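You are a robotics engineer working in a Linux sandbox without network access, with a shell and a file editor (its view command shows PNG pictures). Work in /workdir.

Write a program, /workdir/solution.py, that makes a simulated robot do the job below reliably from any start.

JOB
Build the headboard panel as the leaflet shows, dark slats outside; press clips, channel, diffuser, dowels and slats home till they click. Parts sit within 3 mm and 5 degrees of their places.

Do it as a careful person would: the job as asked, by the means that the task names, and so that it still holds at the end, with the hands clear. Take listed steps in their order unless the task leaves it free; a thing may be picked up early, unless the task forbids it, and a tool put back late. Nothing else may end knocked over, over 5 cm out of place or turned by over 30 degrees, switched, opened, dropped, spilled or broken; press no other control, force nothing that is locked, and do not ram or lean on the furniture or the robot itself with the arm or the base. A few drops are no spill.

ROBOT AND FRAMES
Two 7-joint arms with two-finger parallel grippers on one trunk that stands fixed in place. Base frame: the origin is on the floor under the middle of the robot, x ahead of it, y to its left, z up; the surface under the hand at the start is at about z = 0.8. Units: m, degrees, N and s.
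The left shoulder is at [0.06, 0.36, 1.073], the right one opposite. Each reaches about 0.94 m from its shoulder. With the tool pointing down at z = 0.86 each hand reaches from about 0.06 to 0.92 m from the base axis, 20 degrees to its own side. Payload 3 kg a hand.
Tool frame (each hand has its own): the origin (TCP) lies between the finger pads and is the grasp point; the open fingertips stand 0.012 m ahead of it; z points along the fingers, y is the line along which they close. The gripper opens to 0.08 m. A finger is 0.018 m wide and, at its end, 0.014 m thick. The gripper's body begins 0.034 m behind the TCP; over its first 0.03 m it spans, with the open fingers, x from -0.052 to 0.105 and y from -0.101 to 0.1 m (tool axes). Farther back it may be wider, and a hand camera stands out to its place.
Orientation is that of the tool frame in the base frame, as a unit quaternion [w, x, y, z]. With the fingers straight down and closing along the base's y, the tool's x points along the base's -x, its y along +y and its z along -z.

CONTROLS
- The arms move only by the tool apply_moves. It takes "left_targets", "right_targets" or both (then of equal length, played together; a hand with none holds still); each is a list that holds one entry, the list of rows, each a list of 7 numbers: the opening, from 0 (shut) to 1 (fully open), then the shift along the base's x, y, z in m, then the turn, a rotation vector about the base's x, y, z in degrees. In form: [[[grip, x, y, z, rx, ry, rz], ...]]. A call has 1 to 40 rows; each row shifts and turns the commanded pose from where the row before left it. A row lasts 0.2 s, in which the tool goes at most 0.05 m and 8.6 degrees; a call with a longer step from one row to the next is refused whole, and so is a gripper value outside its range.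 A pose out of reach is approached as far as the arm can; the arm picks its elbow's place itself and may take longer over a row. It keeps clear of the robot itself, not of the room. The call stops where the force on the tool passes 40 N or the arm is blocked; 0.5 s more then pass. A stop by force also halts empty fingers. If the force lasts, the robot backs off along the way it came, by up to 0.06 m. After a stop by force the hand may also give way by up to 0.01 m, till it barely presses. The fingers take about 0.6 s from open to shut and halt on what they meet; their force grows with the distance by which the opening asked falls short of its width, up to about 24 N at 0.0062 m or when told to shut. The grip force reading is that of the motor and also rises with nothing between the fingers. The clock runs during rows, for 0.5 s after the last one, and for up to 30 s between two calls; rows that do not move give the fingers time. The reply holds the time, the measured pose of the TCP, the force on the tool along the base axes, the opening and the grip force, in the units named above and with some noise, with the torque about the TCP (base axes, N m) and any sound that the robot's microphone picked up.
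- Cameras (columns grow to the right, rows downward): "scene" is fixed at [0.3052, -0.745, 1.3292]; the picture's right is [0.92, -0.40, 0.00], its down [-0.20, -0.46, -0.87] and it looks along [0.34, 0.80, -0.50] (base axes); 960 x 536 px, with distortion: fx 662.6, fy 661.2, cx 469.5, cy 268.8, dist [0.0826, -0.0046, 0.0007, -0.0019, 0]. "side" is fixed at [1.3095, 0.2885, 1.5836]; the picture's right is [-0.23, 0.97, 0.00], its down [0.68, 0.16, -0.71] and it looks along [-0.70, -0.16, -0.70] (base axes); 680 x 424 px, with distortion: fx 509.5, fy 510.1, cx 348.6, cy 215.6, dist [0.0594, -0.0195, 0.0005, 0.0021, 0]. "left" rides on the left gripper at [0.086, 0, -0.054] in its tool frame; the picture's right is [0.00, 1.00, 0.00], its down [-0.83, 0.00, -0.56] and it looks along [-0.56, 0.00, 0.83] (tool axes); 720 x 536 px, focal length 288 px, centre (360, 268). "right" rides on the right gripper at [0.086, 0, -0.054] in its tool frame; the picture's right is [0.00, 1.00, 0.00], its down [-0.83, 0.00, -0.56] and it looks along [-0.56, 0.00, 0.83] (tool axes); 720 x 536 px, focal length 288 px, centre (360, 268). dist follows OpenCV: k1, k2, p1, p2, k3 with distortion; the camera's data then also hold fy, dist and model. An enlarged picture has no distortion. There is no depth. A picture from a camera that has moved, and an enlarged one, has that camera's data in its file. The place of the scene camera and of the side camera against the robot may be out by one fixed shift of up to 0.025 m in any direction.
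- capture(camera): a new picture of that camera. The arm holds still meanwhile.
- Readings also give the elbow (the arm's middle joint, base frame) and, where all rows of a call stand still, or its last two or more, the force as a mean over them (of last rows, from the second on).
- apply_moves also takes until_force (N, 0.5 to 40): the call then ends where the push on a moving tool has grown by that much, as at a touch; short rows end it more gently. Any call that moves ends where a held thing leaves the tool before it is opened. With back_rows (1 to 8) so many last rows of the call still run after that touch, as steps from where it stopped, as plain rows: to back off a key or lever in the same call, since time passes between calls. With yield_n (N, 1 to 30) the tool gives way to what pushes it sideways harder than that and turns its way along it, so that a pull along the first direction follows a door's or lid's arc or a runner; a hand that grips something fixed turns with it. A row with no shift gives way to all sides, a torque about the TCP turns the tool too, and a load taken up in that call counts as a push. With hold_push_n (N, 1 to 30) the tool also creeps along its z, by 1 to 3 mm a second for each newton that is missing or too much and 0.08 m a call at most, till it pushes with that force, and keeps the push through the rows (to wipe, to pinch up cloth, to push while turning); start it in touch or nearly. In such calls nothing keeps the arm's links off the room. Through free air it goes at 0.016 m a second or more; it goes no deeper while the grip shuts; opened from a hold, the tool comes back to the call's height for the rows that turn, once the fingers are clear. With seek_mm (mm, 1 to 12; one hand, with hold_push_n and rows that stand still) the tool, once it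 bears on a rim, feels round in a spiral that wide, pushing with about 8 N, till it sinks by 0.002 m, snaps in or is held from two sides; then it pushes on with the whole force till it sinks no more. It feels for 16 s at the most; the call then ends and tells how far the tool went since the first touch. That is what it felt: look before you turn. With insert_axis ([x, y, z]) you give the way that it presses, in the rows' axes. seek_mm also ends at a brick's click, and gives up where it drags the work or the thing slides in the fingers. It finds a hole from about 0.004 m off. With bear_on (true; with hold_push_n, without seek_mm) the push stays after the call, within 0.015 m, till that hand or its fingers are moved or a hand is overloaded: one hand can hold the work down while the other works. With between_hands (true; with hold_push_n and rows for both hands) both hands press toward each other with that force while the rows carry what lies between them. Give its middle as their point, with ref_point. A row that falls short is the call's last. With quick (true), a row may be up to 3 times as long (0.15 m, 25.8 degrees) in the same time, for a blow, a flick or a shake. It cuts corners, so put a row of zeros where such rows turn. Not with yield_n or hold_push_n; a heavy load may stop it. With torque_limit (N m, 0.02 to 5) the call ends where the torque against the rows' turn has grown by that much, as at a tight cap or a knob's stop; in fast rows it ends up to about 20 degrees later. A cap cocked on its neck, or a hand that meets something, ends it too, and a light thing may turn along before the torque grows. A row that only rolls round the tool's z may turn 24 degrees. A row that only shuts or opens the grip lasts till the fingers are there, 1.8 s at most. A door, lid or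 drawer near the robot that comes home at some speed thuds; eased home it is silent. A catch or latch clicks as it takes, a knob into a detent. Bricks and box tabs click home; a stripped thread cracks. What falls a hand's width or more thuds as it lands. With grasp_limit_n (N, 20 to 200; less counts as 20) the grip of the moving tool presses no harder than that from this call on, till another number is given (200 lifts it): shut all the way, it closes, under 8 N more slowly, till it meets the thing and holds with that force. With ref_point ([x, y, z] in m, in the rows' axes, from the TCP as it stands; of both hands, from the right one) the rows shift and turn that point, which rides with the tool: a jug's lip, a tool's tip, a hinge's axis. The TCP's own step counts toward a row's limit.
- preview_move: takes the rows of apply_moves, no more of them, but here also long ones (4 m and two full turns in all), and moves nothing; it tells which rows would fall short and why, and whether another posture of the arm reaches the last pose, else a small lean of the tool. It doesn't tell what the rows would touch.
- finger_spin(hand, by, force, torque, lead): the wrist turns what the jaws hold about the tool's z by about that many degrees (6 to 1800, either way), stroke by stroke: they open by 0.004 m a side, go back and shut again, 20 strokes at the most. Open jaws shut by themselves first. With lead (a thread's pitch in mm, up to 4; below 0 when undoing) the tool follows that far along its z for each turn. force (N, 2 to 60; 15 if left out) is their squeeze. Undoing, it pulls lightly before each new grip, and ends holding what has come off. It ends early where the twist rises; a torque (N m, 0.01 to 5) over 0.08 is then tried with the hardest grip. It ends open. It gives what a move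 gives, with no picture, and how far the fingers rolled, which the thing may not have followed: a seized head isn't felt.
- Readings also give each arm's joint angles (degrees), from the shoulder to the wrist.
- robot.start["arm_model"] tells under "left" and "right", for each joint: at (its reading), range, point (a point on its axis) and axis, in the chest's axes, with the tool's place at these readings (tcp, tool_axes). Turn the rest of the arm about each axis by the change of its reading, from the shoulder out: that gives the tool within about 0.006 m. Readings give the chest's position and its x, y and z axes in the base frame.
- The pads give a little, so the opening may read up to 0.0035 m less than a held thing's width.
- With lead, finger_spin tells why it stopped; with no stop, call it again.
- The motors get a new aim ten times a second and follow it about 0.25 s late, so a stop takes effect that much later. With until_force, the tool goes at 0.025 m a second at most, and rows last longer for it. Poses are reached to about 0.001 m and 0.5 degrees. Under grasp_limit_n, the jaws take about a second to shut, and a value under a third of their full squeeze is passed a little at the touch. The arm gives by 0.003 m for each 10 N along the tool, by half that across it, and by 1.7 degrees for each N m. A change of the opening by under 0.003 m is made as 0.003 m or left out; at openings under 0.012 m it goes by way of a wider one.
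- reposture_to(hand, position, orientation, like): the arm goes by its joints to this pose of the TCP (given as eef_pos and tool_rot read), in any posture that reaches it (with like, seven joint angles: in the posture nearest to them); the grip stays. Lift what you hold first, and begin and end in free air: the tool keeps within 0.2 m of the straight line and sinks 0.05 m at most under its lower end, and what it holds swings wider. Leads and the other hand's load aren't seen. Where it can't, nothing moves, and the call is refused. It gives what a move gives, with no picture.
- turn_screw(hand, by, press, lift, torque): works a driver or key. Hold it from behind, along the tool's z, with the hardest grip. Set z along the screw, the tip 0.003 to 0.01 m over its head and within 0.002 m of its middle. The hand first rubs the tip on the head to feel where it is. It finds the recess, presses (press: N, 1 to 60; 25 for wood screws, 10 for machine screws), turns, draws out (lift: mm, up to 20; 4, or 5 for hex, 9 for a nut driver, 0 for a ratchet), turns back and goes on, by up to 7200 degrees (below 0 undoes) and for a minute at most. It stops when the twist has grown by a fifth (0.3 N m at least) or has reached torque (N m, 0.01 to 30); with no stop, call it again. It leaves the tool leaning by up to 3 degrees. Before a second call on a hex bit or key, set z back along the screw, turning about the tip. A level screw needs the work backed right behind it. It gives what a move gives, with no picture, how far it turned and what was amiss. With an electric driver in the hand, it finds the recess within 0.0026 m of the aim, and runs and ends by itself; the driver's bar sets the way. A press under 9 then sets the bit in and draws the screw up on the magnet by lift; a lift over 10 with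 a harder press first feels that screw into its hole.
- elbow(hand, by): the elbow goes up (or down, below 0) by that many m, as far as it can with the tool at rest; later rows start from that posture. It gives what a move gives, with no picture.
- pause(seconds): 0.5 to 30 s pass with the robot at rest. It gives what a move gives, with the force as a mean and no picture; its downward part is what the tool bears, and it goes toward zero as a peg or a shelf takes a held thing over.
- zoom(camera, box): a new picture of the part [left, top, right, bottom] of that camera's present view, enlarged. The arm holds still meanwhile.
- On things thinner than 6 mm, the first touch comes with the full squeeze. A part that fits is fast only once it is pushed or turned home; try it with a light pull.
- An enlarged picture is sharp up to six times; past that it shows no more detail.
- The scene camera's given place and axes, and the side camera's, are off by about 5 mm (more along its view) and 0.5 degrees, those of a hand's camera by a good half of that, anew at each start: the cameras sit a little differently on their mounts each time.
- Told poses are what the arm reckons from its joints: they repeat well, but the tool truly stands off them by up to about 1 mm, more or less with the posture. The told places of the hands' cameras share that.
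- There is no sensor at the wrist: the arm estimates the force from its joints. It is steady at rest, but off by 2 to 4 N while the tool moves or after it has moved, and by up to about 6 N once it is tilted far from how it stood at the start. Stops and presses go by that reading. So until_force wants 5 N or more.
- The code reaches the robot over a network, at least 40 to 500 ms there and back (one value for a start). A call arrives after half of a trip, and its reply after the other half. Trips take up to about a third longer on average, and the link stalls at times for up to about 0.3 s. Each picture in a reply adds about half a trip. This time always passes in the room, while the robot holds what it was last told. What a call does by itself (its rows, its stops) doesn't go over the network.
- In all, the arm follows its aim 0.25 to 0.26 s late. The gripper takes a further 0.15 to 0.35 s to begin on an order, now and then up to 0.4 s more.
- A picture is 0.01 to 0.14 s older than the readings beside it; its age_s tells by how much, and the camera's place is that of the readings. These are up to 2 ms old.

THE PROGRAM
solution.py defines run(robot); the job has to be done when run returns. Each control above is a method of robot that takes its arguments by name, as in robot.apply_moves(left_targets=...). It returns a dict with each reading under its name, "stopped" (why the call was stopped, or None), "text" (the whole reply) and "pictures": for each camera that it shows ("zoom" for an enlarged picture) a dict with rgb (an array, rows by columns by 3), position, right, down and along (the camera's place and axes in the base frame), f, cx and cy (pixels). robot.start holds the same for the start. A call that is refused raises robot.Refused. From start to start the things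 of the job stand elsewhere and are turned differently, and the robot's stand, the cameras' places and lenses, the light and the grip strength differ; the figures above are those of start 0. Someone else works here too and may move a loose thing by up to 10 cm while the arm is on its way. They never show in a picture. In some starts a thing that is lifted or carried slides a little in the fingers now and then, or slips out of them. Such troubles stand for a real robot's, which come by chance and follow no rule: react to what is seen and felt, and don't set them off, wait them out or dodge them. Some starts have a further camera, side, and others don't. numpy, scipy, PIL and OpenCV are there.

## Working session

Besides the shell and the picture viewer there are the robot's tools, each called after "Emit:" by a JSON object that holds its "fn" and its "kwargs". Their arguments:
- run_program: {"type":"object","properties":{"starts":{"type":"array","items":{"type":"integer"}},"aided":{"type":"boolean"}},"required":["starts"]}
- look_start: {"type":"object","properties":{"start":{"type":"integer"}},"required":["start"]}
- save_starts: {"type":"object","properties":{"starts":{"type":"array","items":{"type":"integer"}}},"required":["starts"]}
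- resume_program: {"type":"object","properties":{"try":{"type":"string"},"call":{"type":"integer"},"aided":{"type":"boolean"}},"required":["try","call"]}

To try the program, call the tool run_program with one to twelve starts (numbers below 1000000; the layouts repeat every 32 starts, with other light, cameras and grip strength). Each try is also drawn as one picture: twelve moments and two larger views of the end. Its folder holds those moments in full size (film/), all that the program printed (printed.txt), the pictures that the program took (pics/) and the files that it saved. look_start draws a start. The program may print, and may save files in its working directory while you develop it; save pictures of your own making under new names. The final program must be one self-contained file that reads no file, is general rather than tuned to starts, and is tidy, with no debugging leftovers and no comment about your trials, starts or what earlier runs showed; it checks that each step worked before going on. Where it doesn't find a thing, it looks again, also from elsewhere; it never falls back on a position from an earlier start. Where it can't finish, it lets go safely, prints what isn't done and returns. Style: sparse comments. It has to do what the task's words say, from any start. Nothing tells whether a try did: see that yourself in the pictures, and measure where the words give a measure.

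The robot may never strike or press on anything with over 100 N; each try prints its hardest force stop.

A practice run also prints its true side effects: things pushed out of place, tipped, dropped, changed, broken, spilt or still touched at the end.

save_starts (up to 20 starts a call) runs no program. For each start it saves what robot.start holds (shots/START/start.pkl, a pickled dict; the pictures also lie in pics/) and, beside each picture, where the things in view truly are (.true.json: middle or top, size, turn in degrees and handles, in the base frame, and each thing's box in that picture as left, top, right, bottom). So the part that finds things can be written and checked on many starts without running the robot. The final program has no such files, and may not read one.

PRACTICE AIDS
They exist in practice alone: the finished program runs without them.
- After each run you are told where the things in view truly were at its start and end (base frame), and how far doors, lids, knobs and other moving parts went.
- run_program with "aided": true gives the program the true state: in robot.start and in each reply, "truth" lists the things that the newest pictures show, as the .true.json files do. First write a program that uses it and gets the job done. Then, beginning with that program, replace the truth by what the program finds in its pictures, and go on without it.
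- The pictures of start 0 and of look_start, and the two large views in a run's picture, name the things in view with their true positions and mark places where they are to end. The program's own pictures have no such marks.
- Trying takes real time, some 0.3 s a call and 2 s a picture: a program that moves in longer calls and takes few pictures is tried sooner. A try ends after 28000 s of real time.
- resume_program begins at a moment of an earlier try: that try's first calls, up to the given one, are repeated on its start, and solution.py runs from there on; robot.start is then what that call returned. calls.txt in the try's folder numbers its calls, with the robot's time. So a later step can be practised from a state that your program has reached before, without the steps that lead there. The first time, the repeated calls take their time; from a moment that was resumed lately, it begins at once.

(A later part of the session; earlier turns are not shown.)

```bash
cd /workdir && cat src/c_hand.py src/d_board.py src/e_find.py
```

```text
class Hand:
    """One arm; keeps track of its commanded pose and of its camera's mount."""
    snaps = 0

    def __init__(self, robot, name):
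        self.robot, self.name = robot, name
        self.side = 1 if name == "left" else -1
        self.shoulder = vec(*robot.start["chest position"]) + robot.start["arm_model"][name]["point"][0]
        self.mount = Pose(LENS, LENS_AXES)
        self.grip, self.neutral, self.sunk = 1.0, np.zeros(3), 0.0
        self.board = self.load = None
        self.read(robot.start)
        self.aim = self.pose

    def read(self, reply):
        w, x, y, z = reply[self.name + "_tool_rot"]
        self.pose = Pose(reply[self.name + "_eef_pos"], Rotation.from_quat([x, y, z, w]).as_matrix())
        self.width = reply[self.name + "_gripper_width"]
        self.force = vec(*reply[self.name + "_wrist_force"])
        self.joints = reply[self.name + "_joint angles"]
        self.stopped = reply["stopped"]
        Hand.snaps += "snap" in reply["text"].partition("heard")[2]

    def azimuth(self, p):
        return heading(p - self.shoulder)

    def roll_for(self, p, yaw):
        """Angle of the last joint with the fingers down at this place."""
        return self.side * (yaw - self.azimuth(p))

    @property
    def yaw(self):
        rough = self.azimuth(self.pose.p) + self.side * self.joints[6]
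        return rough + wrap(heading(self.pose.R[:, 1]) - 90 - rough)

    def yaw_for(self, pose):
        """The pose's yaw, unwrapped into the last joint's range, or None."""
        for extra in (0, -360, 360):
            yaw = wrap(heading(pose.R[:, 1]) - 90) + extra
            if -198 < self.roll_for(pose.p, yaw) < 108:
                return yaw
        return None

    def stretch(self, pose):
        """Distance from the shoulder to the wrist; the arm is straight at 0.719 m."""
        flange = pose.p - 0.207 * pose.R[:, 2] - self.shoulder
        along = flange @ pose.R[:, 2]
        return np.hypot(np.linalg.norm(flange - along * pose.R[:, 2]) - 0.088, along)

    def reaches(self, pose, limit=0.700):
        return self.stretch(pose) < limit and self.yaw_for(pose) is not None

    def rows_to(self, start, goal, step, yaw_change=0.0):
        swing = rotvec(goal.R @ (rz(yaw_change) @ start.R).T)
        count = int(max(1, np.ceil(np.linalg.norm(goal.p - start.p) / step),
                        np.ceil((abs(yaw_change) + np.linalg.norm(swing)) / 8)))
        rows, last = [], start.R
        for k in range(1, count + 1):
            R = rz(yaw_change * k / count) @ turn(rz(-yaw_change) @ swing * k / count) @ start.R
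            rows.append([self.grip, *((goal.p - start.p) / count), *rotvec(R @ last.T)])
            last = R
        return rows

    def play(self, rows, **options):
        for first in range(0, len(rows), 40):
            part = [[float(v) for v in row] for row in rows[first:first + 40]]
            self.read(self.robot.apply_moves(**{self.name + "_targets": [part]}, **options))
            if self.stopped:
                self.aim = self.pose
                return False
            for row in part:
                self.aim = Pose(self.aim.p + row[1:4], turn(row[4:]) @ self.aim.R)
        return True

    def go(self, *goals, step=0.045):
        """Moves along straight lines and comes to rest."""
        rows, start, yaw = [], self.aim, self.yaw
        for goal in goals:
            new_yaw = self.yaw_for(goal)
            change = 0.0 if new_yaw is None or abs(new_yaw - yaw) < 30 else new_yaw - yaw
            rows += self.rows_to(start, goal, step, change)
            start, yaw = goal, yaw if new_yaw is None else new_yaw
        if not self.play(rows + self.still(3)):
            raise Trouble("the %s arm was stopped: %s" % (self.name, self.stopped))
        if not self.is_at(goal, 2.5):
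            self.aim = self.pose
            self.play(self.rows_to(self.aim, goal, 4 * MM) + self.still(2), until_force=8)
        if not self.is_at(goal, 4):
            raise Trouble("the %s arm falls short" % self.name)

    def still(self, count):
        return [[self.grip] + [0] * 6] * count

    def is_at(self, goal, tolerance):
        """Whether the tool is within so many mm and degrees of the goal."""
        return max(np.linalg.norm(self.pose.p - goal.p) / MM, np.linalg.norm(rotvec(goal.R @ self.pose.R.T))) < tolerance

    def feel(self, goal, step=3 * MM, force=7):
        """Moves slowly and stops at a touch; tells whether the way was free."""
        return self.play(self.rows_to(self.aim, goal, step), until_force=force)

    def creep(self, goal, force=7):
        """Feels its way to the goal; as the force reading is rough, it gives up only at the second touch."""
        return self.feel(goal, force=force) or self.feel(goal, force=force) or self.is_at(goal, 2)

    def settle(self, goal, tolerance=0.25):
        """Nudges the arm till its reading is at the goal; the wrist moves in jerks, so a slight lean is left."""
        for _ in range(6):
            gap, twist = goal.p - self.pose.p, rotvec(goal.R @ self.pose.R.T)
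            twist = twist * (abs(twist) > vec(0.8, 0.8, tolerance))
            if np.linalg.norm(gap * [1, 1, 0.3]) < tolerance * MM and not twist.any():
                break
            if not self.is_at(goal, 4) or not self.is_at(self.aim, 4):
                break
            if not self.play([[self.grip, *gap * 0.7, *twist * 0.6]], until_force=9):
                break

    def push(self, force, moves=np.zeros((7, 6)), **options):
        """Presses down through the moves."""
        if self.pose.R[2, 2] > -0.998:
            options["insert_axis"] = [0.0, 0.0, -1.0]
        self.play([[self.grip, *move] for move in moves], hold_push_n=force, **options)
        self.aim, self.sunk = self.pose, 0.6 * MM * force

    def ease(self):
        """After a push the commanded pose lies deeper than the tool; one quick row takes that back."""
        if self.sunk:
            self.play([[self.grip, *(UP * self.sunk), 0, 0, 0]] + self.still(2))
            self.aim, self.sunk = self.pose, 0.0

    def within_reach(self, pose):
        """The pose, drawn toward the shoulder if the arm is too short for it."""
        return pose.moved(unit((self.shoulder - pose.p) * [1, 1, 0]) * max(self.stretch(pose) - 0.70, 0))

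    @property
    def inward(self):
        """The way against which the arm drifts when it presses down."""
        return unit((self.shoulder - self.pose.p) * [1, 1, 0])

    @property
    def holds(self):
        return self.grip == 0 and self.width > 3 * MM

    def repose(self, goal, leaning=False):
        """Goes to the pose by the joints, with the elbow up."""
        azimuth = -self.side * self.azimuth(goal.p)
        wrist = [65, 48, azimuth - 140] if leaning else [0, 50, self.roll_for(goal.p, self.yaw_for(goal))]
        x, y, z, w = Rotation.from_matrix(goal.R).as_quat()
        self.read(self.robot.reposture_to(hand=self.name, position=goal.p.tolist(), orientation=[w, x, y, z],
                                          like=[float(v) for v in (azimuth, 15, 0, 120, *wrist)]))
        self.aim = goal if self.is_at(goal, 2) else self.pose
        if self.stopped:
            raise Trouble("the %s arm was stopped: %s" % (self.name, self.stopped))

    def wait(self, seconds=0.5):
        self.read(self.robot.pause(seconds=seconds))

    def set_opening(self, width):
        self.grip = float(np.clip(width / 0.08, 0, 1))
        self.play(self.still(4))

    def look(self, points=None, margin=0.0):
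        """A picture, enlarged round the given points."""
        box = None
        if points is not None:
            camera = self.pose @ self.mount
            q = (np.reshape(points, (-1, 3)) - camera.p) @ camera.R
            depth = np.maximum(q[:, 2:], 0.02)
            uv, pad = vec(WIDTH, HEIGHT) / 2 + 288.1 * q[:, :2] / depth, 288.1 * margin / depth
            low = np.clip((uv - pad).min(0), 0, [WIDTH, HEIGHT])
            high = np.clip((uv + pad).max(0), 0, [WIDTH, HEIGHT])
            share = max(((high - low) / [WIDTH, HEIGHT]).max(), 1 / 6)
            if share < 0.9:
                size = share * vec(WIDTH, HEIGHT)
                corner = np.clip((low + high - size) / 2, 0, vec(WIDTH, HEIGHT) - size)
                box = [float(v) for v in (*corner, *(corner + size))]
        if box is None:
            picture = self.robot.capture(camera=self.name)["pictures"][self.name]
        else:
            picture = self.robot.zoom(camera=self.name, box=box)["pictures"]["zoom"]
        axes = np.array([picture["right"], picture["down"], picture["along"]]).T
        view = View(picture, Pose(self.pose.p, Rotation.from_matrix(axes @ LENS_AXES.T).as_matrix()), self)
        seen(self, view)  # DEV
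        return view


RINGS = MM * np.array([[x, y, 0] for x in (-60, 60) for y in (-104, -52, 52, 104)], float)

RING_EDGES = Shape("rings", (240, 250, 0), [], holes=[(x, y, 7.8, 0, 0) for x, y, _ in RINGS / MM])


def ring_map(view, grid, step):
    radius = np.hypot(*np.mgrid[-12:13, -12:13]) * step
    size = int(10.5 * MM / step)
    template = (abs(radius - 6.7 * MM) < 1.2 * MM).astype(np.float32)[12 - size:13 + size, 12 - size:13 + size]
    uv = view.project(grid)[0]
    rgb = view.colours(uv) * view.inside(uv)[..., None]
    warm = np.pad(rgb[..., 0] - 0.6 * rgb[..., 2], size, mode="edge").astype(np.float32)
    return cv2.matchTemplate(warm, template, cv2.TM_CCOEFF_NORMED)


def find_board(view):
    """Rough pose of the board from the pattern of its eight ringed holes."""
    z, step = 0.827, 1.0 * MM
    grid = level_grid((0.25, -0.45), (0.95, 0.45), step, z)
    spots = peaks(ring_map(view, grid, step), grid, 0.45)[:40] @ [1, 1j, 0]
    pattern, best = RINGS @ [1, 1j, 0], (5, None, None)
    for a in spots:
        for b in spots:
            for i, j in ((0, 2), (1, 3), (4, 6), (5, 7)):
                scale = (b - a) / (pattern[j] - pattern[i])
                if 0.85 < abs(scale) < 1.15 and scale.real > 0:
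                    gaps = abs(a + (pattern - pattern[i])[:, None] * scale - spots).min(1)
                    votes = np.clip(1 - (gaps / (6 * MM)) ** 2, 0, 1).sum()
                    if votes > best[0]:
                        best = (votes, a - pattern[i] * scale, scale)
    if best[1] is None:
        return None
    _, middle, scale = best
    eye = view.camera.p
    return Pose(eye + (vec(middle.real, middle.imag, z) - eye) / abs(scale), rz(np.angle(scale, deg=True)))


def find_ring(view, guess, search=8 * MM):
    """Pixel of a ring's centre, from its outer edge, or None."""
    step, half = 0.9 * MM, search + 10 * MM
    if not view.inside(view.project(guess)[0]):
        return None
    grid = level_grid(guess - half, guess + half, step, guess[2])
    score = ring_map(view, grid, step) * (np.linalg.norm(grid - guess, axis=-1) < search)
    if score.max() < 0.5:
        return None
    centre = grid.reshape(-1, 3)[score.argmax()]
    angles = np.linspace(0, 2 * np.pi, 48, endpoint=False)
    out = np.stack([np.cos(angles), np.sin(angles), 0 * angles], -1)
    radii = np.arange(6.3, 10.0, 0.05) * MM
    terms = np.c_[out[:, :2], np.ones(48)]
    for _ in range(3):
        uv = view.project(centre + out[:, None] * radii[:, None])[0]
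        if not view.inside(uv).all():
            return None
        fall = -np.diff(ndi.gaussian_filter1d(view.colours(uv)[..., 0], 4, axis=1), axis=1)
        fall = np.maximum(fall - 0.5 * fall.max(1, keepdims=True), 0) + 1e-9
        edge = fall @ (radii[1:] + radii[:-1]) / 2 / fall.sum(1)
        fit = np.linalg.lstsq(terms, edge, rcond=None)[0]
        centre = centre + [fit[0], fit[1], 0]
    return view.project(centre)[0] if np.std(edge - terms @ fit) < 0.25 * MM else None


def finger_edges(opening):
    """Edges of the fingertips on their faces toward the camera, in the tool frame."""
    points, along = [], []
    for s in (-1, 1):
        for y in (9.25, 14.2):
            points += [(9, s * (opening / 2 / MM + y), z) for z in np.linspace(-4, 7, 8)]
            along += [(0, 0, 1)] * 8
        points += [(9, s * (opening / 2 / MM + y), 9.57) for y in np.linspace(10.2, 13, 8)]
        along += [(0, 1, 0)] * 8
    return MM * np.array(points), np.array(along, float)


def solve_mount(board, board_views, finger_views):
    """Camera mount and board pose that explain the rings and the fingertips in the pictures."""
    rings = []
    for view in board_views:
        found = [(ring, find_ring(view, board @ ring, 14 * MM)) for ring in RINGS]
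        found = [pair for pair in found if pair[1] is not None]
        if len(found) >= 4:
            rings.append((view, *map(np.array, zip(*found))))
    if len(rings) < 4:
        raise Trouble("the board's holes are not seen well enough")
    tips = []

    def errors(x):
        mount = Pose(LENS + x[:3] * MM, turn(x[3:6]) @ LENS_AXES)
        pose = Pose(board.p + x[6:9] * MM, turn(x[9:]) @ board.R)
        for view in board_views + finger_views:
            view.camera = view.tool @ mount
        out = []
        for view, points, pixels in rings:
            uv, depth = view.project(pose @ points)
            out.append(((uv - pixels) * depth[:, None] / view.f / MM).ravel())
        for view, points, pixels, normal, weight in tips:
            uv, depth = view.project(points)
            out.append(((uv - pixels) * normal).sum(1) * weight * depth / view.f / MM)
        return np.concatenate(out)

    x = least_squares(errors, np.zeros(12)).x
    for reach in (2.0, 1.0, 0.5):
        errors(x)
        tips = []
        for view in finger_views:
            points, along = finger_edges(view.opening)
            points = view.tool @ points
            tips.append((view, points, *seek_edges(view, points, along @ view.tool.R.T, reach * MM)))
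        x = least_squares(errors, x, loss="soft_l1", f_scale=0.2).x
    spread = np.median(abs(errors(x)))
    return (Pose(LENS + x[:3] * MM, turn(x[3:6]) @ LENS_AXES),
            Pose(board.p + x[6:9] * MM, rz(x[11]) @ board.R), spread)


MAT, TABLE = -18 * MM, -27 * MM
AREA = vec(-0.2, -0.66), vec(0.28, 0.70)


def mat_tone(views, board):
    """Colour of the mat, which serves as the camera's grey card."""
    grid = level_grid((-0.14, -0.42), (0.13, 0.42), 5 * MM, MAT).reshape(-1, 3)
    points = board @ grid[abs(grid[:, 1]) > 0.15]
    rgb = np.concatenate([v.colours(v.project(points[in_sight(v, points)])[0]) for v in views])
    found = np.log(rgb + 4) @ TONES
    return np.median(found[found[:, 1] < np.percentile(found[:, 1], 40)], 0)


def plan_view(views, grid, layers):
    """Mean over the pictures of what layers(view, pixels) gives on a level grid; steep views count most."""
    total, weights = np.zeros(grid.shape, np.float32), np.full(grid.shape[:2], 1e-3, np.float32)
    coarse = grid[::8, ::8]
    for view in views:
        seen = in_sight(view, coarse.reshape(-1, 3)).reshape(coarse.shape[:2])
        seen = ndi.binary_erosion(seen, border_value=1) * unit(view.camera.p - coarse)[..., 2] ** 6
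        weight = np.kron(np.float32(seen), np.ones((8, 8), np.float32))[:len(grid), :grid.shape[1]]
        for box in ndi.find_objects(np.uint8(weight > 0)):
            total[box] += np.dstack(layers(view, view.project(grid[box])[0])) * weight[box][..., None]
            weights[box] += weight[box]
    return total / weights[..., None]


def outlines(maps, length, width, angles):
    """Places (row, column, angle) where a rectangle's edges and colour show, the best first."""
    rows, columns = np.nonzero(cv2.blur(maps[..., 2], (int(width),) * 2) > 0.25)
    if not len(rows):
        return []
    spots, found = np.c_[columns, rows].astype(float), []
    half_length, half_width = int(round(length / 2)), int(round(width / 2))
    for angle in angles:
        c, s = np.cos(np.radians(angle)), np.sin(np.radians(angle))
        axes = np.array([[s, c], [c, -s]])
        low, high = (spots @ axes.T).min(0) - width, (spots @ axes.T).max(0) + width
        a, b, colour = cv2.split(cv2.warpAffine(maps, np.c_[axes, -low], tuple(np.int32(high - low))))
        lengthwise = a * np.float32(c * c - s * s) - b * np.float32(2 * c * s)
        sides = cv2.blur(lengthwise, (2 * half_length + 1, 1))
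        ends = cv2.blur(-lengthwise, (1, 2 * half_width - 1))
        left, right = np.roll(sides, half_width, 0), np.roll(sides, -half_width, 0)
        score = np.minimum(left, right) + 0.3 * (left + right + np.roll(ends, half_length, 1) + np.roll(ends, -half_length, 1))
        score = (score + 0.5) * cv2.blur(colour, (2 * half_length - 1, 2 * half_width - 1))
        for v, u in np.argwhere((score == cv2.dilate(score, np.ones((2 * half_width + 1,) * 2))) & (score > 0.4)):
            found.append((score[v, u], *((vec(u, v) + low) @ axes)[::-1], angle))
    return sorted(found, reverse=True)


def colour_share(shape, pose, views, others, shade):
    top = {DOWEL: 0, CLIP: -6 * MM}.get(shape, shape.size[2] / 2)
    points = pose @ np.array([[x * shape.size[0], y * shape.size[1], top]
                              for x in np.linspace(-.42, .42, 12) for y in (-.25, .25)])
    found = np.concatenate([view.likeness(shape, view.project(points[in_sight(view, points, others)])[0], shade)
                            for view in views])
    return found.sum() / (len(found) + 1)


def proposals(shape, views, board, base, others):
    """Poses where the part may lie on this level, the likeliest first."""
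    step, turn_step = (1.25 * MM, 15) if shape.rod else (2 * MM, 3)
    grid = board @ level_grid(AREA[0], AREA[1] - (0.07 * shape.rod, 0), step, base + shape.size[2] * (0.6 if shape.rod else 1))
    maps = plan_view(views, grid, lambda v, uv: [*edge_field(v.colours(uv, 1), 0.15), v.likeness(shape, uv)])
    for thing in others:
        maps[..., 2][thing.covers(grid)] = 0
    poses = []
    for score, row, column, angle in outlines(maps, *shape.size[:2] / step, range(0, 180, turn_step)):
        pose = board @ Pose([*(AREA[0] + step * vec(row, column)), base + shape.size[2] / 2], rz(angle))
        if all(np.linalg.norm((pose.p - p.p) @ p.R / shape.size) > 0.4 or abs(wrap(pose.yaw - p.yaw, 180)) > 3 * turn_step
               for p in poses):
            poses.append(pose)
        if len(poses) > 30:
            break
    return poses


def clip_proposals(views, board, base, others):
    """Small grey things with edges in all directions."""
    def layers(view, uv):
        a, b = edge_field(view.smooth(1), 0.15)
        return cv2.split(sample(np.dstack([a, b, np.hypot(a, b)]), uv) * view.likeness(CLIP, uv)[..., None].astype(np.float32))

    grid = board @ level_grid(AREA[0], (0.17, AREA[1][1]), 1.5 * MM, base + 8 * MM)
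    maps = plan_view(views, grid, layers)
    for thing in others:
        maps[thing.covers(grid, 2 * MM)] = 0
    a, b, strength = cv2.split(cv2.GaussianBlur(maps, (0, 0), 5))
    return [Pose(p, board.R) for p in peaks(strength - np.hypot(a, b), grid, 0.25)]


def upright_proposals(views, board, base, others):
    """Places where the top of a standing dowel shows."""
    grid = board @ level_grid(*AREA, 1.5 * MM, base + DOWEL.size[0])
    colour = plan_view(views, grid, lambda view, uv: [view.likeness(DOWEL, uv, 0.2)] * 3)[..., 0]
    score = ndi.gaussian_filter(colour, 1.5) - ndi.gaussian_filter(colour, 4)
    for thing in others:
        score[thing.covers(grid, 2 * MM)] = 0
    return [Pose(p - UP * DOWEL.size[0] / 2, ry(90)) for p in peaks(score, grid, 0.2)]


def near(things, pose, distance):
    return [t for t in things if t.covers(pose.p, distance) or t.shape.name == "table"]


def best_views(shape, pose, views, others, count=4):
    points = pose @ (shape.corners * [0.9, 0.5, 0] + UP * shape.size[2] * 0.3)
    worth = [in_sight(v, points, others).mean() * unit(v.camera.p - pose.p)[2] ** 2 for v in views]
    return [views[k] for k in np.argsort(worth)[::-1][:count] if worth[k] > 0.25 * max(worth)]


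def scan(shape, poses, shifts, views, blur, others=(), count=1):
    """The best of all poses and shifts; at most one for each pose."""
    scores = np.array([support(shape, pose, views, blur, shifts, others) for pose in poses])
    return [poses[k].moved(shifts[scores[k].argmax()]) for k in np.argsort(-scores.max(1))[:count]]


def merit(shape, pose, views, others, blur, shade=0.3):
    return support(shape, pose, views, blur, others=others)[0] * min(colour_share(shape, pose, views, others, shade) / 0.65, 1)


def clip_poses(p):
    """A clip at this place in all the ways in which it may rest."""
    rests = [rz(yaw) @ R for R, span in ((rx(0), 180), (rx(180), 180), (ry(90), 360), (rx(90), 360)) for yaw in range(0, span, 15)]
    return [Pose(p, R) for R in rests + [ry(tilt) @ R for tilt in (-55, -38, -20, 30) for R in rests[:12]]]


def floor_under(pose, things):
    return max(t.top for t in things if t.shape.name == "table" or t.shape.name in ("board", "mat") and t.covers(pose.p))


def best_fit(shape, fits, views, others, blur):
    """The fit that the pictures bear out best, with its merit; lying flat is preferred where it suits them too."""
    sunk = lambda pose: shape is CLIP and any(t.distance(pose @ (0.7 * shape.corners)).min() < 0 for t in others)
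    pose, worth = max(((p, merit(shape, p, views, others, blur) * (1 - 0.3 * sunk(p))) for p in fits), key=lambda pair: pair[1])
    if shape.rod and worth < 0.7:
        upright = Pose([*pose.p[:2], floor_under(pose, others) + shape.size[0] / 2], ry(90))
        upright = scan(shape, [upright], MM * lattice(steps(21, 1.5), steps(21, 1.5), (0,)), views, 1.2 * MM, others)[0]
        upright = fit_pose(shape, upright, views, (2, 1, 0.6), (1, 3, 3, 0.01, 0.5, 0.5), others)[0]
        if merit(shape, upright, views, others, blur) > worth:
            return upright, merit(shape, upright, views, others, blur)
    flat = Pose([*pose.p[:2], floor_under(pose, others) + shape.size[2] / 2], rz(pose.yaw))
    if abs(flat.p[2] - pose.p[2]) < 4 * MM and (abs(pose.R[2, 0]) < 0.2 if shape.rod else pose.R[2, 2] > 0.96):
        flat = fit_pose(shape, flat, views, (2, 1, 0.6), (3, 3, 0.03, 0.01, 0.01, 3), others)[0]
        flat_worth = merit(shape, flat, views, others, blur)
        if flat_worth > worth - 0.04 and not sunk(flat):
            return flat, max(worth, flat_worth)
    if shape.rod and abs(pose.R[2, 0]) < 0.7:
        ends = (pose @ Pose([x, 0, 0]) for x in (-13 * MM, 13 * MM))
        pose = pose.moved(UP * np.clip(max(floor_under(end, others) + 4.5 * MM - end.p[2] for end in ends), 0, 3 * MM))
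    return pose, worth


def refine(shape, pose, views, others):
    """The pose fitted to the survey's pictures, and how well they bear it out."""
    others = near(others, pose, shape.size[0] / 2 + 0.03)
    views = best_views(shape, pose, views, others)
    if len(views) < 2:
        return pose, 0.0
    if shape is CLIP:
        tries = scan(CLIP, clip_poses(pose.p), MM * lattice(steps(12, 2), steps(12, 2), (-9, -4.5, 0)), views, 1.2 * MM, count=7)
    else:
        turns = lattice(steps(10, 5), steps(28, 14)) if shape.rod else lattice(steps(1.2, 1.2), (0,))
        tries = [Pose(pose.p, rz(yaw) @ pose.R @ ry(pitch)) for yaw, pitch in turns]
        shifts = MM * lattice(steps(6, 2), steps(3, 1.5), steps(6, 2)) @ pose.R.T
        tries = scan(shape, tries, shifts, views, 1.5 * MM, others, 1 + 2 * shape.rod)
    slack = {DOWEL: (5, 5, 5, 0.01, 15, 10), CLIP: (3, 3, 3, 8, 8, 8)}.get(shape, (5, 5, 5, 4, 4, 3))
    return best_fit(shape, [fit_pose(shape, p, views, (3, 1.5, 1), slack, others)[0] for p in tries], views, others, MM)


def refine_close(shape, pose, views, others):
    """The pose fitted to close pictures, and how well they bear it out."""
    slack = {DOWEL: (5, 5, 5, 0.01, 15, 10), CLIP: (3, 3, 3, 8, 8, 8)}.get(shape, (5, 5, 5, 8, 4, 3))
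    turns = lattice((0,), steps(32, 8)) if shape.rod else lattice(steps(8, 8), steps(1, 1) * (8 if shape is CLIP else 1))
    tries = [pose @ Pose([0, 0, 0], rx(roll) @ rz(yaw)) for roll, yaw in turns]
    tries = [pose] + scan(shape, tries, MM * lattice(steps(8, 1.3), steps(6, 1.3), steps(6, 1.3)) @ pose.R.T, views, MM, others, 2)
    if shape is CLIP:
        tries += scan(CLIP, clip_poses(pose.p), MM * lattice(steps(12, 1.5), steps(12, 1.5), steps(4, 2)), views, 1.2 * MM, count=8)
    return best_fit(shape, [fit_pose(shape, p, views, (2.5, 1.2, 0.6), slack, others)[0] for p in tries], views, others, 0.4 * MM)


def refine_held(shape, held, view):
    """The part's pose between the pads, where it may have slid or pivoted, and how well the picture bears it out."""
    long = shape.size[0] > 0.1
    shifts = MM * lattice(steps(45 if long else 9, 1), (0,), steps(8, 1)) @ view.tool.R.T
    pivots = [view.tool @ Pose([0, 0, 0], ry(angle)) @ held for angle in (steps(12, 1.5) if long else steps(24, 6))]
    slack = (3, 0.5, 3, 0.01, 4, 0.5) if shape.rod else (3, 0.5, 2, 0.7, 3, 0.5)
    tries = [view.tool @ held] + scan(shape, pivots, shifts, [view], 0.7 * MM, count=2)
    if shape.rod:
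        tries += scan(shape, pivots, shifts / 3, [view], 0.7 * MM, count=2)
    fits = [fit_pose(shape, p, [view], (1.5, 0.8, 0.5), slack) for p in tries]
    merits = [quality ** 2 if shape.rod else support(shape, p, [view], 0.35 * MM)[0] for p, quality in fits]
    doubts = [0.03 * (k > 0) + np.linalg.norm((p.p - tries[0].p) @ view.tool.R * (20 if shape.rod else vec(1, 0, 12)))
              for k, (p, _) in enumerate(fits)]
    best = np.argmax(np.subtract(merits, doubts))
    return view.tool.inv() @ fits[best][0], merits[best]


def refine_placed(shape, home, view, others):
    """The pose of a part that should be in its home, and how well the picture bears it out."""
    shifts = MM * lattice(steps(6 if shape is BAR else 1, 1), (0,), np.arange(0, 10))
    slack = (4, 0.5, 0.5, 0.01, 2, 2) if shape.rod else (2 if shape.size[0] > 0.1 else 0.5, 0.5, 4, 1, 2, 0.5)
    tries = [home] + scan(shape, [home], shifts, [view], 0.5 * MM, others)
    fits = [fit_pose(shape, p, [view], (1.5, 0.8), slack, others)[0] for p in tries]
    merits = [merit(shape, p, [view], others, 0.4 * MM, 1.2) for p in fits]
    best = np.argmax(merits + vec(0.03, 0))
    return fits[best], merits[best]


def find_loose(views, board, fixed, wanted, mirages=()):
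    """The loose things in the survey's pictures, so many of each shape as are wanted; known mirages rank last."""
    things = []
    for shape in (RACK, RAIL, PALE, DARK, BAR, DIFFUSER, DOWEL, CHANNEL, CLIP):
        found = []
        for base in (MAT, TABLE, 0.0, 0.02):
            if sum(worth > 0.72 for _, worth in found) >= wanted[shape]:
                break
            floor = board.p[2] + (min(base, MAT) if shape.rod else base) + 3 * MM
            above = [t for t in fixed + things if t.top > floor and t.shape.name not in ("mat", "board" if base >= 0 else "")]
            guesses = (clip_proposals(views, board, base, above) if shape is CLIP
                       else proposals(shape, views, board, base, above))[:wanted[shape] + 4]
            if shape is DOWEL:
                guesses += upright_proposals(views, board, base, above)[:wanted[shape] + 2]
            if shape is DOWEL and base == MAT:
                guesses += [t.pose @ Pose([x, 0, 10 * MM], ry(90)) for t in things if t.shape is RACK for x in RACK.holes[:, 0]]
            for guess in guesses:
                if sum(worth > 0.78 for _, worth in found) < wanted[shape]:
                    pose, worth = refine(shape, guess, views, fixed + things)
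                    doubt = 0.15 * any(t.shape is shape and np.linalg.norm(t.pose.p - pose.p) < 0.012 for t in mirages)
                    doubt += 0.05 * (abs(pose.R[2, 0]) > 0.85)
                    found = distinct(shape, found + [(pose, max(worth - doubt, min(worth, 0.63)))], fixed + things)
        things += [Thing(shape, pose, worth) for pose, worth in found[:wanted[shape]]]
    return things


def distinct(shape, found, others):
    """The good finds, without those that share their room with a better one."""
    kept = []
    for pose, worth in sorted(found, key=lambda pair: -pair[1]):
        core = pose @ (np.linspace(-0.4, 0.4, 9)[:, None] * vec(shape.size[0], 0, 0))
        rivals = [t for t in others if t.shape is not RACK or abs(pose.R[2, 0]) < 0.9] + [Thing(shape, p) for p, _ in kept]
        afloat = shape.rod and min(t.distance(core).min() for t in others) > 10 * MM
        if worth > 0.62 and not afloat and all(np.mean(t.distance(core) < 2 * MM) < 0.35 for t in rivals):
            kept.append((pose, worth))
    return kept


def fixtures():
    """The board with its pins and studs, the jig's corners, the mat and the table."""
    boxes = [("board", 0, 0, -9, 240, 250, 18), ("mat", -5, 0, -22.5, 290, 850, 9), ("table", 400, 0, -77, 1200, 2400, 100)]
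    for x, y in lattice((-1, 1), (-1, 1)):
        boxes += [("jig", 111 * x, 131 * y, -15, 40, 10, 6), ("jig", 126 * x, 111 * y, -15, 10, 30, 6),
                  ("pin", 108 * x, 78 * y, 8, 6, 6, 16)]
    boxes += [("stud", x, 0, 2, 6, 6, 4) for x in (-55, 55)]
    return [Thing(Shape(name, box[3:]), Pose(MM * vec(*box[:3]))) for name, *box in boxes]
```

```bash
cd /workdir && cat src/f_job.py src/g_plan.py
```

```text
def calibrate(hand):
    """Finds the board with this hand and measures how its camera truly sits."""
    s, board = hand.side, None
    for x, y in ((0.48, 0.06), (0.56, 0.12), (0.42, 0.0), (0.58, 0.0)):
        hand.go(downward((x, s * y, 1.10)))
        board = find_board(hand.look())
        if board is not None:
            break
    else:
        raise Trouble("the board is not found")
    views, tips = [], []
    for shift, yaw, tilt in (((-.03, 0, .17), 0, 0), ((0, s * .03, .15), -s * 70, 0), ((-.03, s * .03, .15), s * 50, 0),
                             ((-.05, s * .04, .13), 0, -22), ((-.06, s * .05, .14), 0, 15), ((-.05, s * .04, .10), 0, 0)):
        hand.go(hand.within_reach(downward(board.p + shift, yaw, tilt)))
        views.append(hand.look(board @ RINGS, 0.025))
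    for opening in (0.03, 0.07):
        hand.set_opening(opening)
        hand.wait()
        tips.append(hand.look(hand.pose @ finger_edges(opening)[0], 0.012))
    hand.set_opening(0.08)
    hand.mount, hand.board, spread = solve_mount(board, views, tips)
    log("calib", hand.name, show(hand.board), "%.2f" % spread)  # DEV
    if spread > 0.3:
        raise Trouble("the %s camera cannot be calibrated" % hand.name)


# In mm: depths of grip, the grip's place along the part, and the heights over its home at which it is
# still free and at which it has surely entered.
Fitting = namedtuple("Fitting", "bites offset free entered clicks")
FITTINGS = {RAIL: Fitting((15, 11, 7), 0, 16, 12, False),
            CLIP: Fitting((12, 9), 0, 5, 2.5, True),
            CHANNEL: Fitting((11, 8, 5.5), 15, 18, 8, True),
            BAR: Fitting((5,), 15, 4, 1.8, False),
            DIFFUSER: Fitting((8, 5.5), 15, 6, 2.5, True),
            DOWEL: Fitting((12,), 0, 12, 8.5, True),
            PALE: Fitting((11, 8, 5.5), 0, 22, 16, True),
            DARK: Fitting((11, 8, 5.5), 0, 22, 16, True)}
STEPS = [(RAIL, [Pose(MM * vec(x, 0, 11), rz(90)) for x in (108, -108)]),
         (CLIP, [Pose(MM * vec(x, 0, 8)) for x in (55, -55)]),
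         (CHANNEL, [Pose(11.5 * MM * UP)]),
         (BAR, [Pose(10 * MM * UP)]),
         (DIFFUSER, [Pose(22.5 * MM * UP)]),
         (DOWEL, [Pose(ring + 3 * MM * UP, ry(90)) for ring in RINGS]),
         (PALE, [Pose(MM * vec(0, y, 9)) for y in (-52, 52)]),
         (DARK, [Pose(MM * vec(0, y, 9)) for y in (-104, 104)])]
FIXTURES = fixtures()
KEEP_OUT = [Thing(Shape("tools", (300, 700, 70)), Pose(MM * vec(330, -500, 8))),
            Thing(Shape("leaflet", (100, 540, 300)), Pose(MM * vec(305, 110, 78), ry(30)))]
CLEARANCE, RIM = 42.5 * MM, 19 * MM
FINGER = MM * np.array([(x, y, z) for x in np.linspace(-9, 9, 7) for y, z in (
    *((y, 12.4) for y in np.linspace(0, 14.2, 6)), *lattice((0, 7, 14.2), (8.5, 4.5, 0.5)),
    (9, -5.6), (18, -5.6), (23, -9.6), (28, -13.6), (36, -21))])
GRIPPER_BODY = MM * np.r_[lattice((-52, 0, 40), (-101, -50, 0, 50, 101), (-34,)), lattice((80, 105), (-25, 25), (-44,))]
DOWEL_ALONG = Pose((TIP + 3 * MM) * UP, ry(-90))

# Width: what the pads hold, if known; span: what they have to pass; ready: the part can be fitted from this grip.
Grip = namedtuple("Grip", "tool width span liking ready opening margin", defaults=(0.0, 0.0))


def room(points, obstacles):
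    """Least distance from the obstacles for each set of points."""
    middle = points.reshape(-1, 3).mean(0)
    radius = np.linalg.norm(points - middle, axis=-1).max() + 0.01
    gaps = [t.distance(points).min(-1) for t in obstacles if t.distance(middle) < radius]
    return np.min(gaps + [np.full(points.shape[:-2], 0.01)], 0)


def fingers(opening):
    return np.stack([(FINGER + [0, opening / 2, 0]) * [1, side, 1] for side in (-1, 1)])


def leeway(points, obstacles):
    """Room beside the points; the surface under them may be nearer."""
    below, beside = room(points, obstacles), room(points + 4 * MM * UP, obstacles)
    return np.where(below > 0.6 * MM, np.minimum(beside, below + 2.5 * MM), -1.0)


def frame(x, y):
    y = unit(y - x * (x @ y))
    return np.c_[x, y, np.cross(x, y)]


def level_frame(axis):
    """A frame with x along the axis and y level."""
    return frame(axis, np.cross(UP, axis) + [0, 1e-6, 0])


def stands(thing):
    return thing.shape.rod and abs(thing.pose.R[2, 0]) > 0.85


def tilt_of(tool):
    return np.degrees(np.arcsin(tool.R[2, 0]))


def levelling_tilt(shape, held):
    """The tool's tilt at which the held part is level, or a dowel upright."""
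    x, _, z = held.R[:, 0] if shape.rod else -held.R[:, 2]
    angle = np.degrees(np.arctan2(-x, z))
    if not shape.rod:
        return angle
    if abs(held.R[1, 0]) > 0.7:
        return 0.0
    return wrap(angle, 180) if abs(wrap(angle, 180)) < 30 else wrap(angle - 90, 180)


def bar_grips(thing):
    shape, fitting, pose = thing.shape, FITTINGS[thing.shape], thing.pose
    if pose.R[2, 2] < 0.8:
        return
    for R, dislike in ((pose.R, 0), (level_frame(pose.R[:, 0]), 1))[:1 + (abs(pose.R[2, 1]) > 0.1)]:
        span = abs(R[:, 1] @ pose.R) @ shape.size
        for flip, (k, bite), shift, tilt in product((0, 180), enumerate(fitting.bites), steps(75, 15), (0, -15)[:1 + (shape is RAIL)]):
            offset = fitting.offset + shift
            local = Pose(vec(-offset * MM, 0, shape.size[2] / 2 + TIP - bite * MM), ry(tilt) @ DOWN)
            if abs(offset) <= 60:
                yield Grip(Pose(pose.p, R @ rz(flip)) @ local, shape.size[1], span, -dislike - k - abs(shift) / 20 + tilt / 12,
                           abs(offset) <= (60 if shape is RAIL else 30))


def clip_grips(thing):
    pose = thing.pose
    axis = 1 if abs(pose.R[2, 1]) < 0.7 else 0
    for sign, level, tilt, depth in product((1, -1), (True, False), (None, 0, -15, 15), (4, 1.5, -1)):
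        y = sign * unit(pose.R[:, axis] * [1, 1, 0 if level else 1])
        z = -pose.R[:, 2] if tilt is None else turn(tilt * y) @ -UP
        R = np.roll(frame(y, z), 1, 1)
        tool = Pose(pose.p - R[:, 2] * (TIP - depth * MM), R)
        if R[2, 2] > -0.8 or tilt_of(tool) < -20 or abs(y[2]) > 0.35:
            continue
        lean = levelling_tilt(CLIP, tool.inv() @ pose)
        ready = axis == 1 and abs(lean) < 5 and depth > 0
        left = abs(lean - np.clip(lean, -20, 33))
        yield Grip(tool, CLIP.size[axis], abs(y @ pose.R) @ CLIP.size, depth / 2 - 2 - left / 8 - abs(lean) / 20, ready)


def dowel_grips(thing):
    p, axis = thing.pose.p, thing.pose.R[:, 0]
    if stands(thing):
        for roll in range(0, 360, 30):
            R = level_frame(-axis * np.sign(axis[2])) @ rx(roll)
            yield Grip(Pose(p, R) @ DOWEL_ALONG.inv(), 10 * MM, 10 * MM, 3, True)
        return
    for sign, share in product((1, -1), (1, 0.5, 0)[:1 if abs(axis[2]) < 0.05 else 3]):
        base = Pose(p, level_frame(sign * unit(axis * [1, 1, share])))
        aligned = (1 - share) * abs(axis[2]) < 0.06
        for offset, depth, swivel in product((12, 14, 10, 17, 5, 0), (3.5, 2), (0, 15, -15, 30, -30)):
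            tool = base @ Pose(vec(-offset * MM, 0, TIP - depth * MM - (1 - share) * sign * axis[2] * offset * MM), rz(swivel) @ DOWN)
            span = 10 * MM / np.cos(np.radians(swivel)) + 18 * MM * abs(np.tan(np.radians(swivel)))
            if offset + abs(swivel) / 5 <= 17:
                yield Grip(tool, 10 * MM, span, depth - 3.5 - abs(offset - 12) / 5 - (swivel / 13) ** 2,
                           aligned and 10 <= offset <= 14 and abs(swivel) <= 15)
        for offset, depth, swivel in product((0, 3, -3, 5.5, -5.5), (3.5, 1.5, -1), steps(30, 10)):
            tool = base @ Pose([0, 0, 0], rz(90 + swivel)) @ Pose(vec(offset * MM, 0, TIP - depth * MM), DOWN)
            if aligned and abs(offset) + abs(swivel) / 4 < 11.5:
                yield Grip(tool, None, (31 if swivel else 30) * MM, min(depth / 2, 3 * depth) - 2 - abs(offset) / 4 - (swivel / 16) ** 2, False)


def all_grips(thing):
    maker = {DOWEL: dowel_grips, CLIP: clip_grips}.get(thing.shape, bar_grips)
    return [g for g in maker(thing) if -22 < tilt_of(g.tool) < 35]


def free_grips(thing, obstacles, scoop=False):
    """The ways to take the thing that leave the fingers room; scooping ones may take a neighbour of its kind along."""
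    grips = [g._replace(ready=False, width=None) if scoop else g for g in all_grips(thing)]
    if not grips:
        return []
    gaps = MM * vec(5, 3.5, 2.2, 1.3, 0.6, 12, 16, 20, 24)[:9 if scoop else 4]
    points = np.array([[g.tool @ fingers(g.span + 2 * gap) for gap in gaps] for g in grips])
    margins = np.minimum(leeway(points, obstacles), gaps[:, None])
    if scoop:
        margins = np.minimum(margins, leeway(points[:, 4], [t for t in obstacles if t.shape is not thing.shape])[:, None] + 0.5 * MM)
    body = room(np.array([g.tool @ GRIPPER_BODY for g in grips]), obstacles)
    free = []
    for grip, margin, clear in zip(grips, margins, body):
        near_gap, far_gap = gaps[margin.argmax(0)]
        least = margin.max(0).min()
        if least > (0.2 if scoop else 1) * MM and clear > 4 * MM and grip.span + near_gap + far_gap < 0.078:
            free.append(grip._replace(tool=grip.tool @ Pose([0, (far_gap - near_gap) / 2, 0]), margin=least,
                                      opening=grip.span + near_gap + far_gap, liking=grip.liking + 2 * min(least / MM, 3.5)))
    return free


def squared(shape, held):
    """The part's pose in the hand once the pads have centred it and turned it square."""
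    if shape.rod:
        axis = held.R[:, 0]
        if abs(axis[1]) > 0.8:
            return Pose(held.p * [1, 0, 1], rz(90))
        sign = np.sign(axis[2] if abs(axis[2]) > 0.7 else axis[0])
        return Pose(held.p * [1, 0, 1], frame(unit(sign * axis * [1, 0, 1]), vec(0, 1, 0)))
    axis = held.R[:, abs(held.R[1]).argmax()]
    swing = np.cross(axis * np.sign(axis[1]), [0, 1, 0])
    R = turn(unit(swing) * np.degrees(np.arcsin(np.linalg.norm(swing)))) @ held.R
    return Pose(held.p * [1, 0, 1], R)


def ways_home(hand, shape, held, homes, obstacles):
    """The homes that the hand can bring the held part to, each with the part's and the tool's pose there."""
    turns = [rx(a) for a in range(0, 360, 45)] if shape.rod else [rz(0), rz(180)]
    ways = []
    for home, R in product(homes, turns):
        part = home @ Pose([0, 0, 0], R)
        tool = hand.board @ part @ held.inv()
        if hand.reaches(tool, 0.706) and -20 < tilt_of(tool) < 30:
            if shape is BAR or room(tool @ fingers(shape.size[1] + 5 * MM), obstacles).min() > 0.5 * MM:
                facing = abs(wrap(hand.yaw_for(tool) + (90 * hand.side if shape is RAIL else 0)))
                ways.append((facing / 90 + 100 * max(hand.stretch(tool) - 0.69, 0), home, part))
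    return [way[1:] for way in sorted(ways, key=lambda way: way[0])]
```

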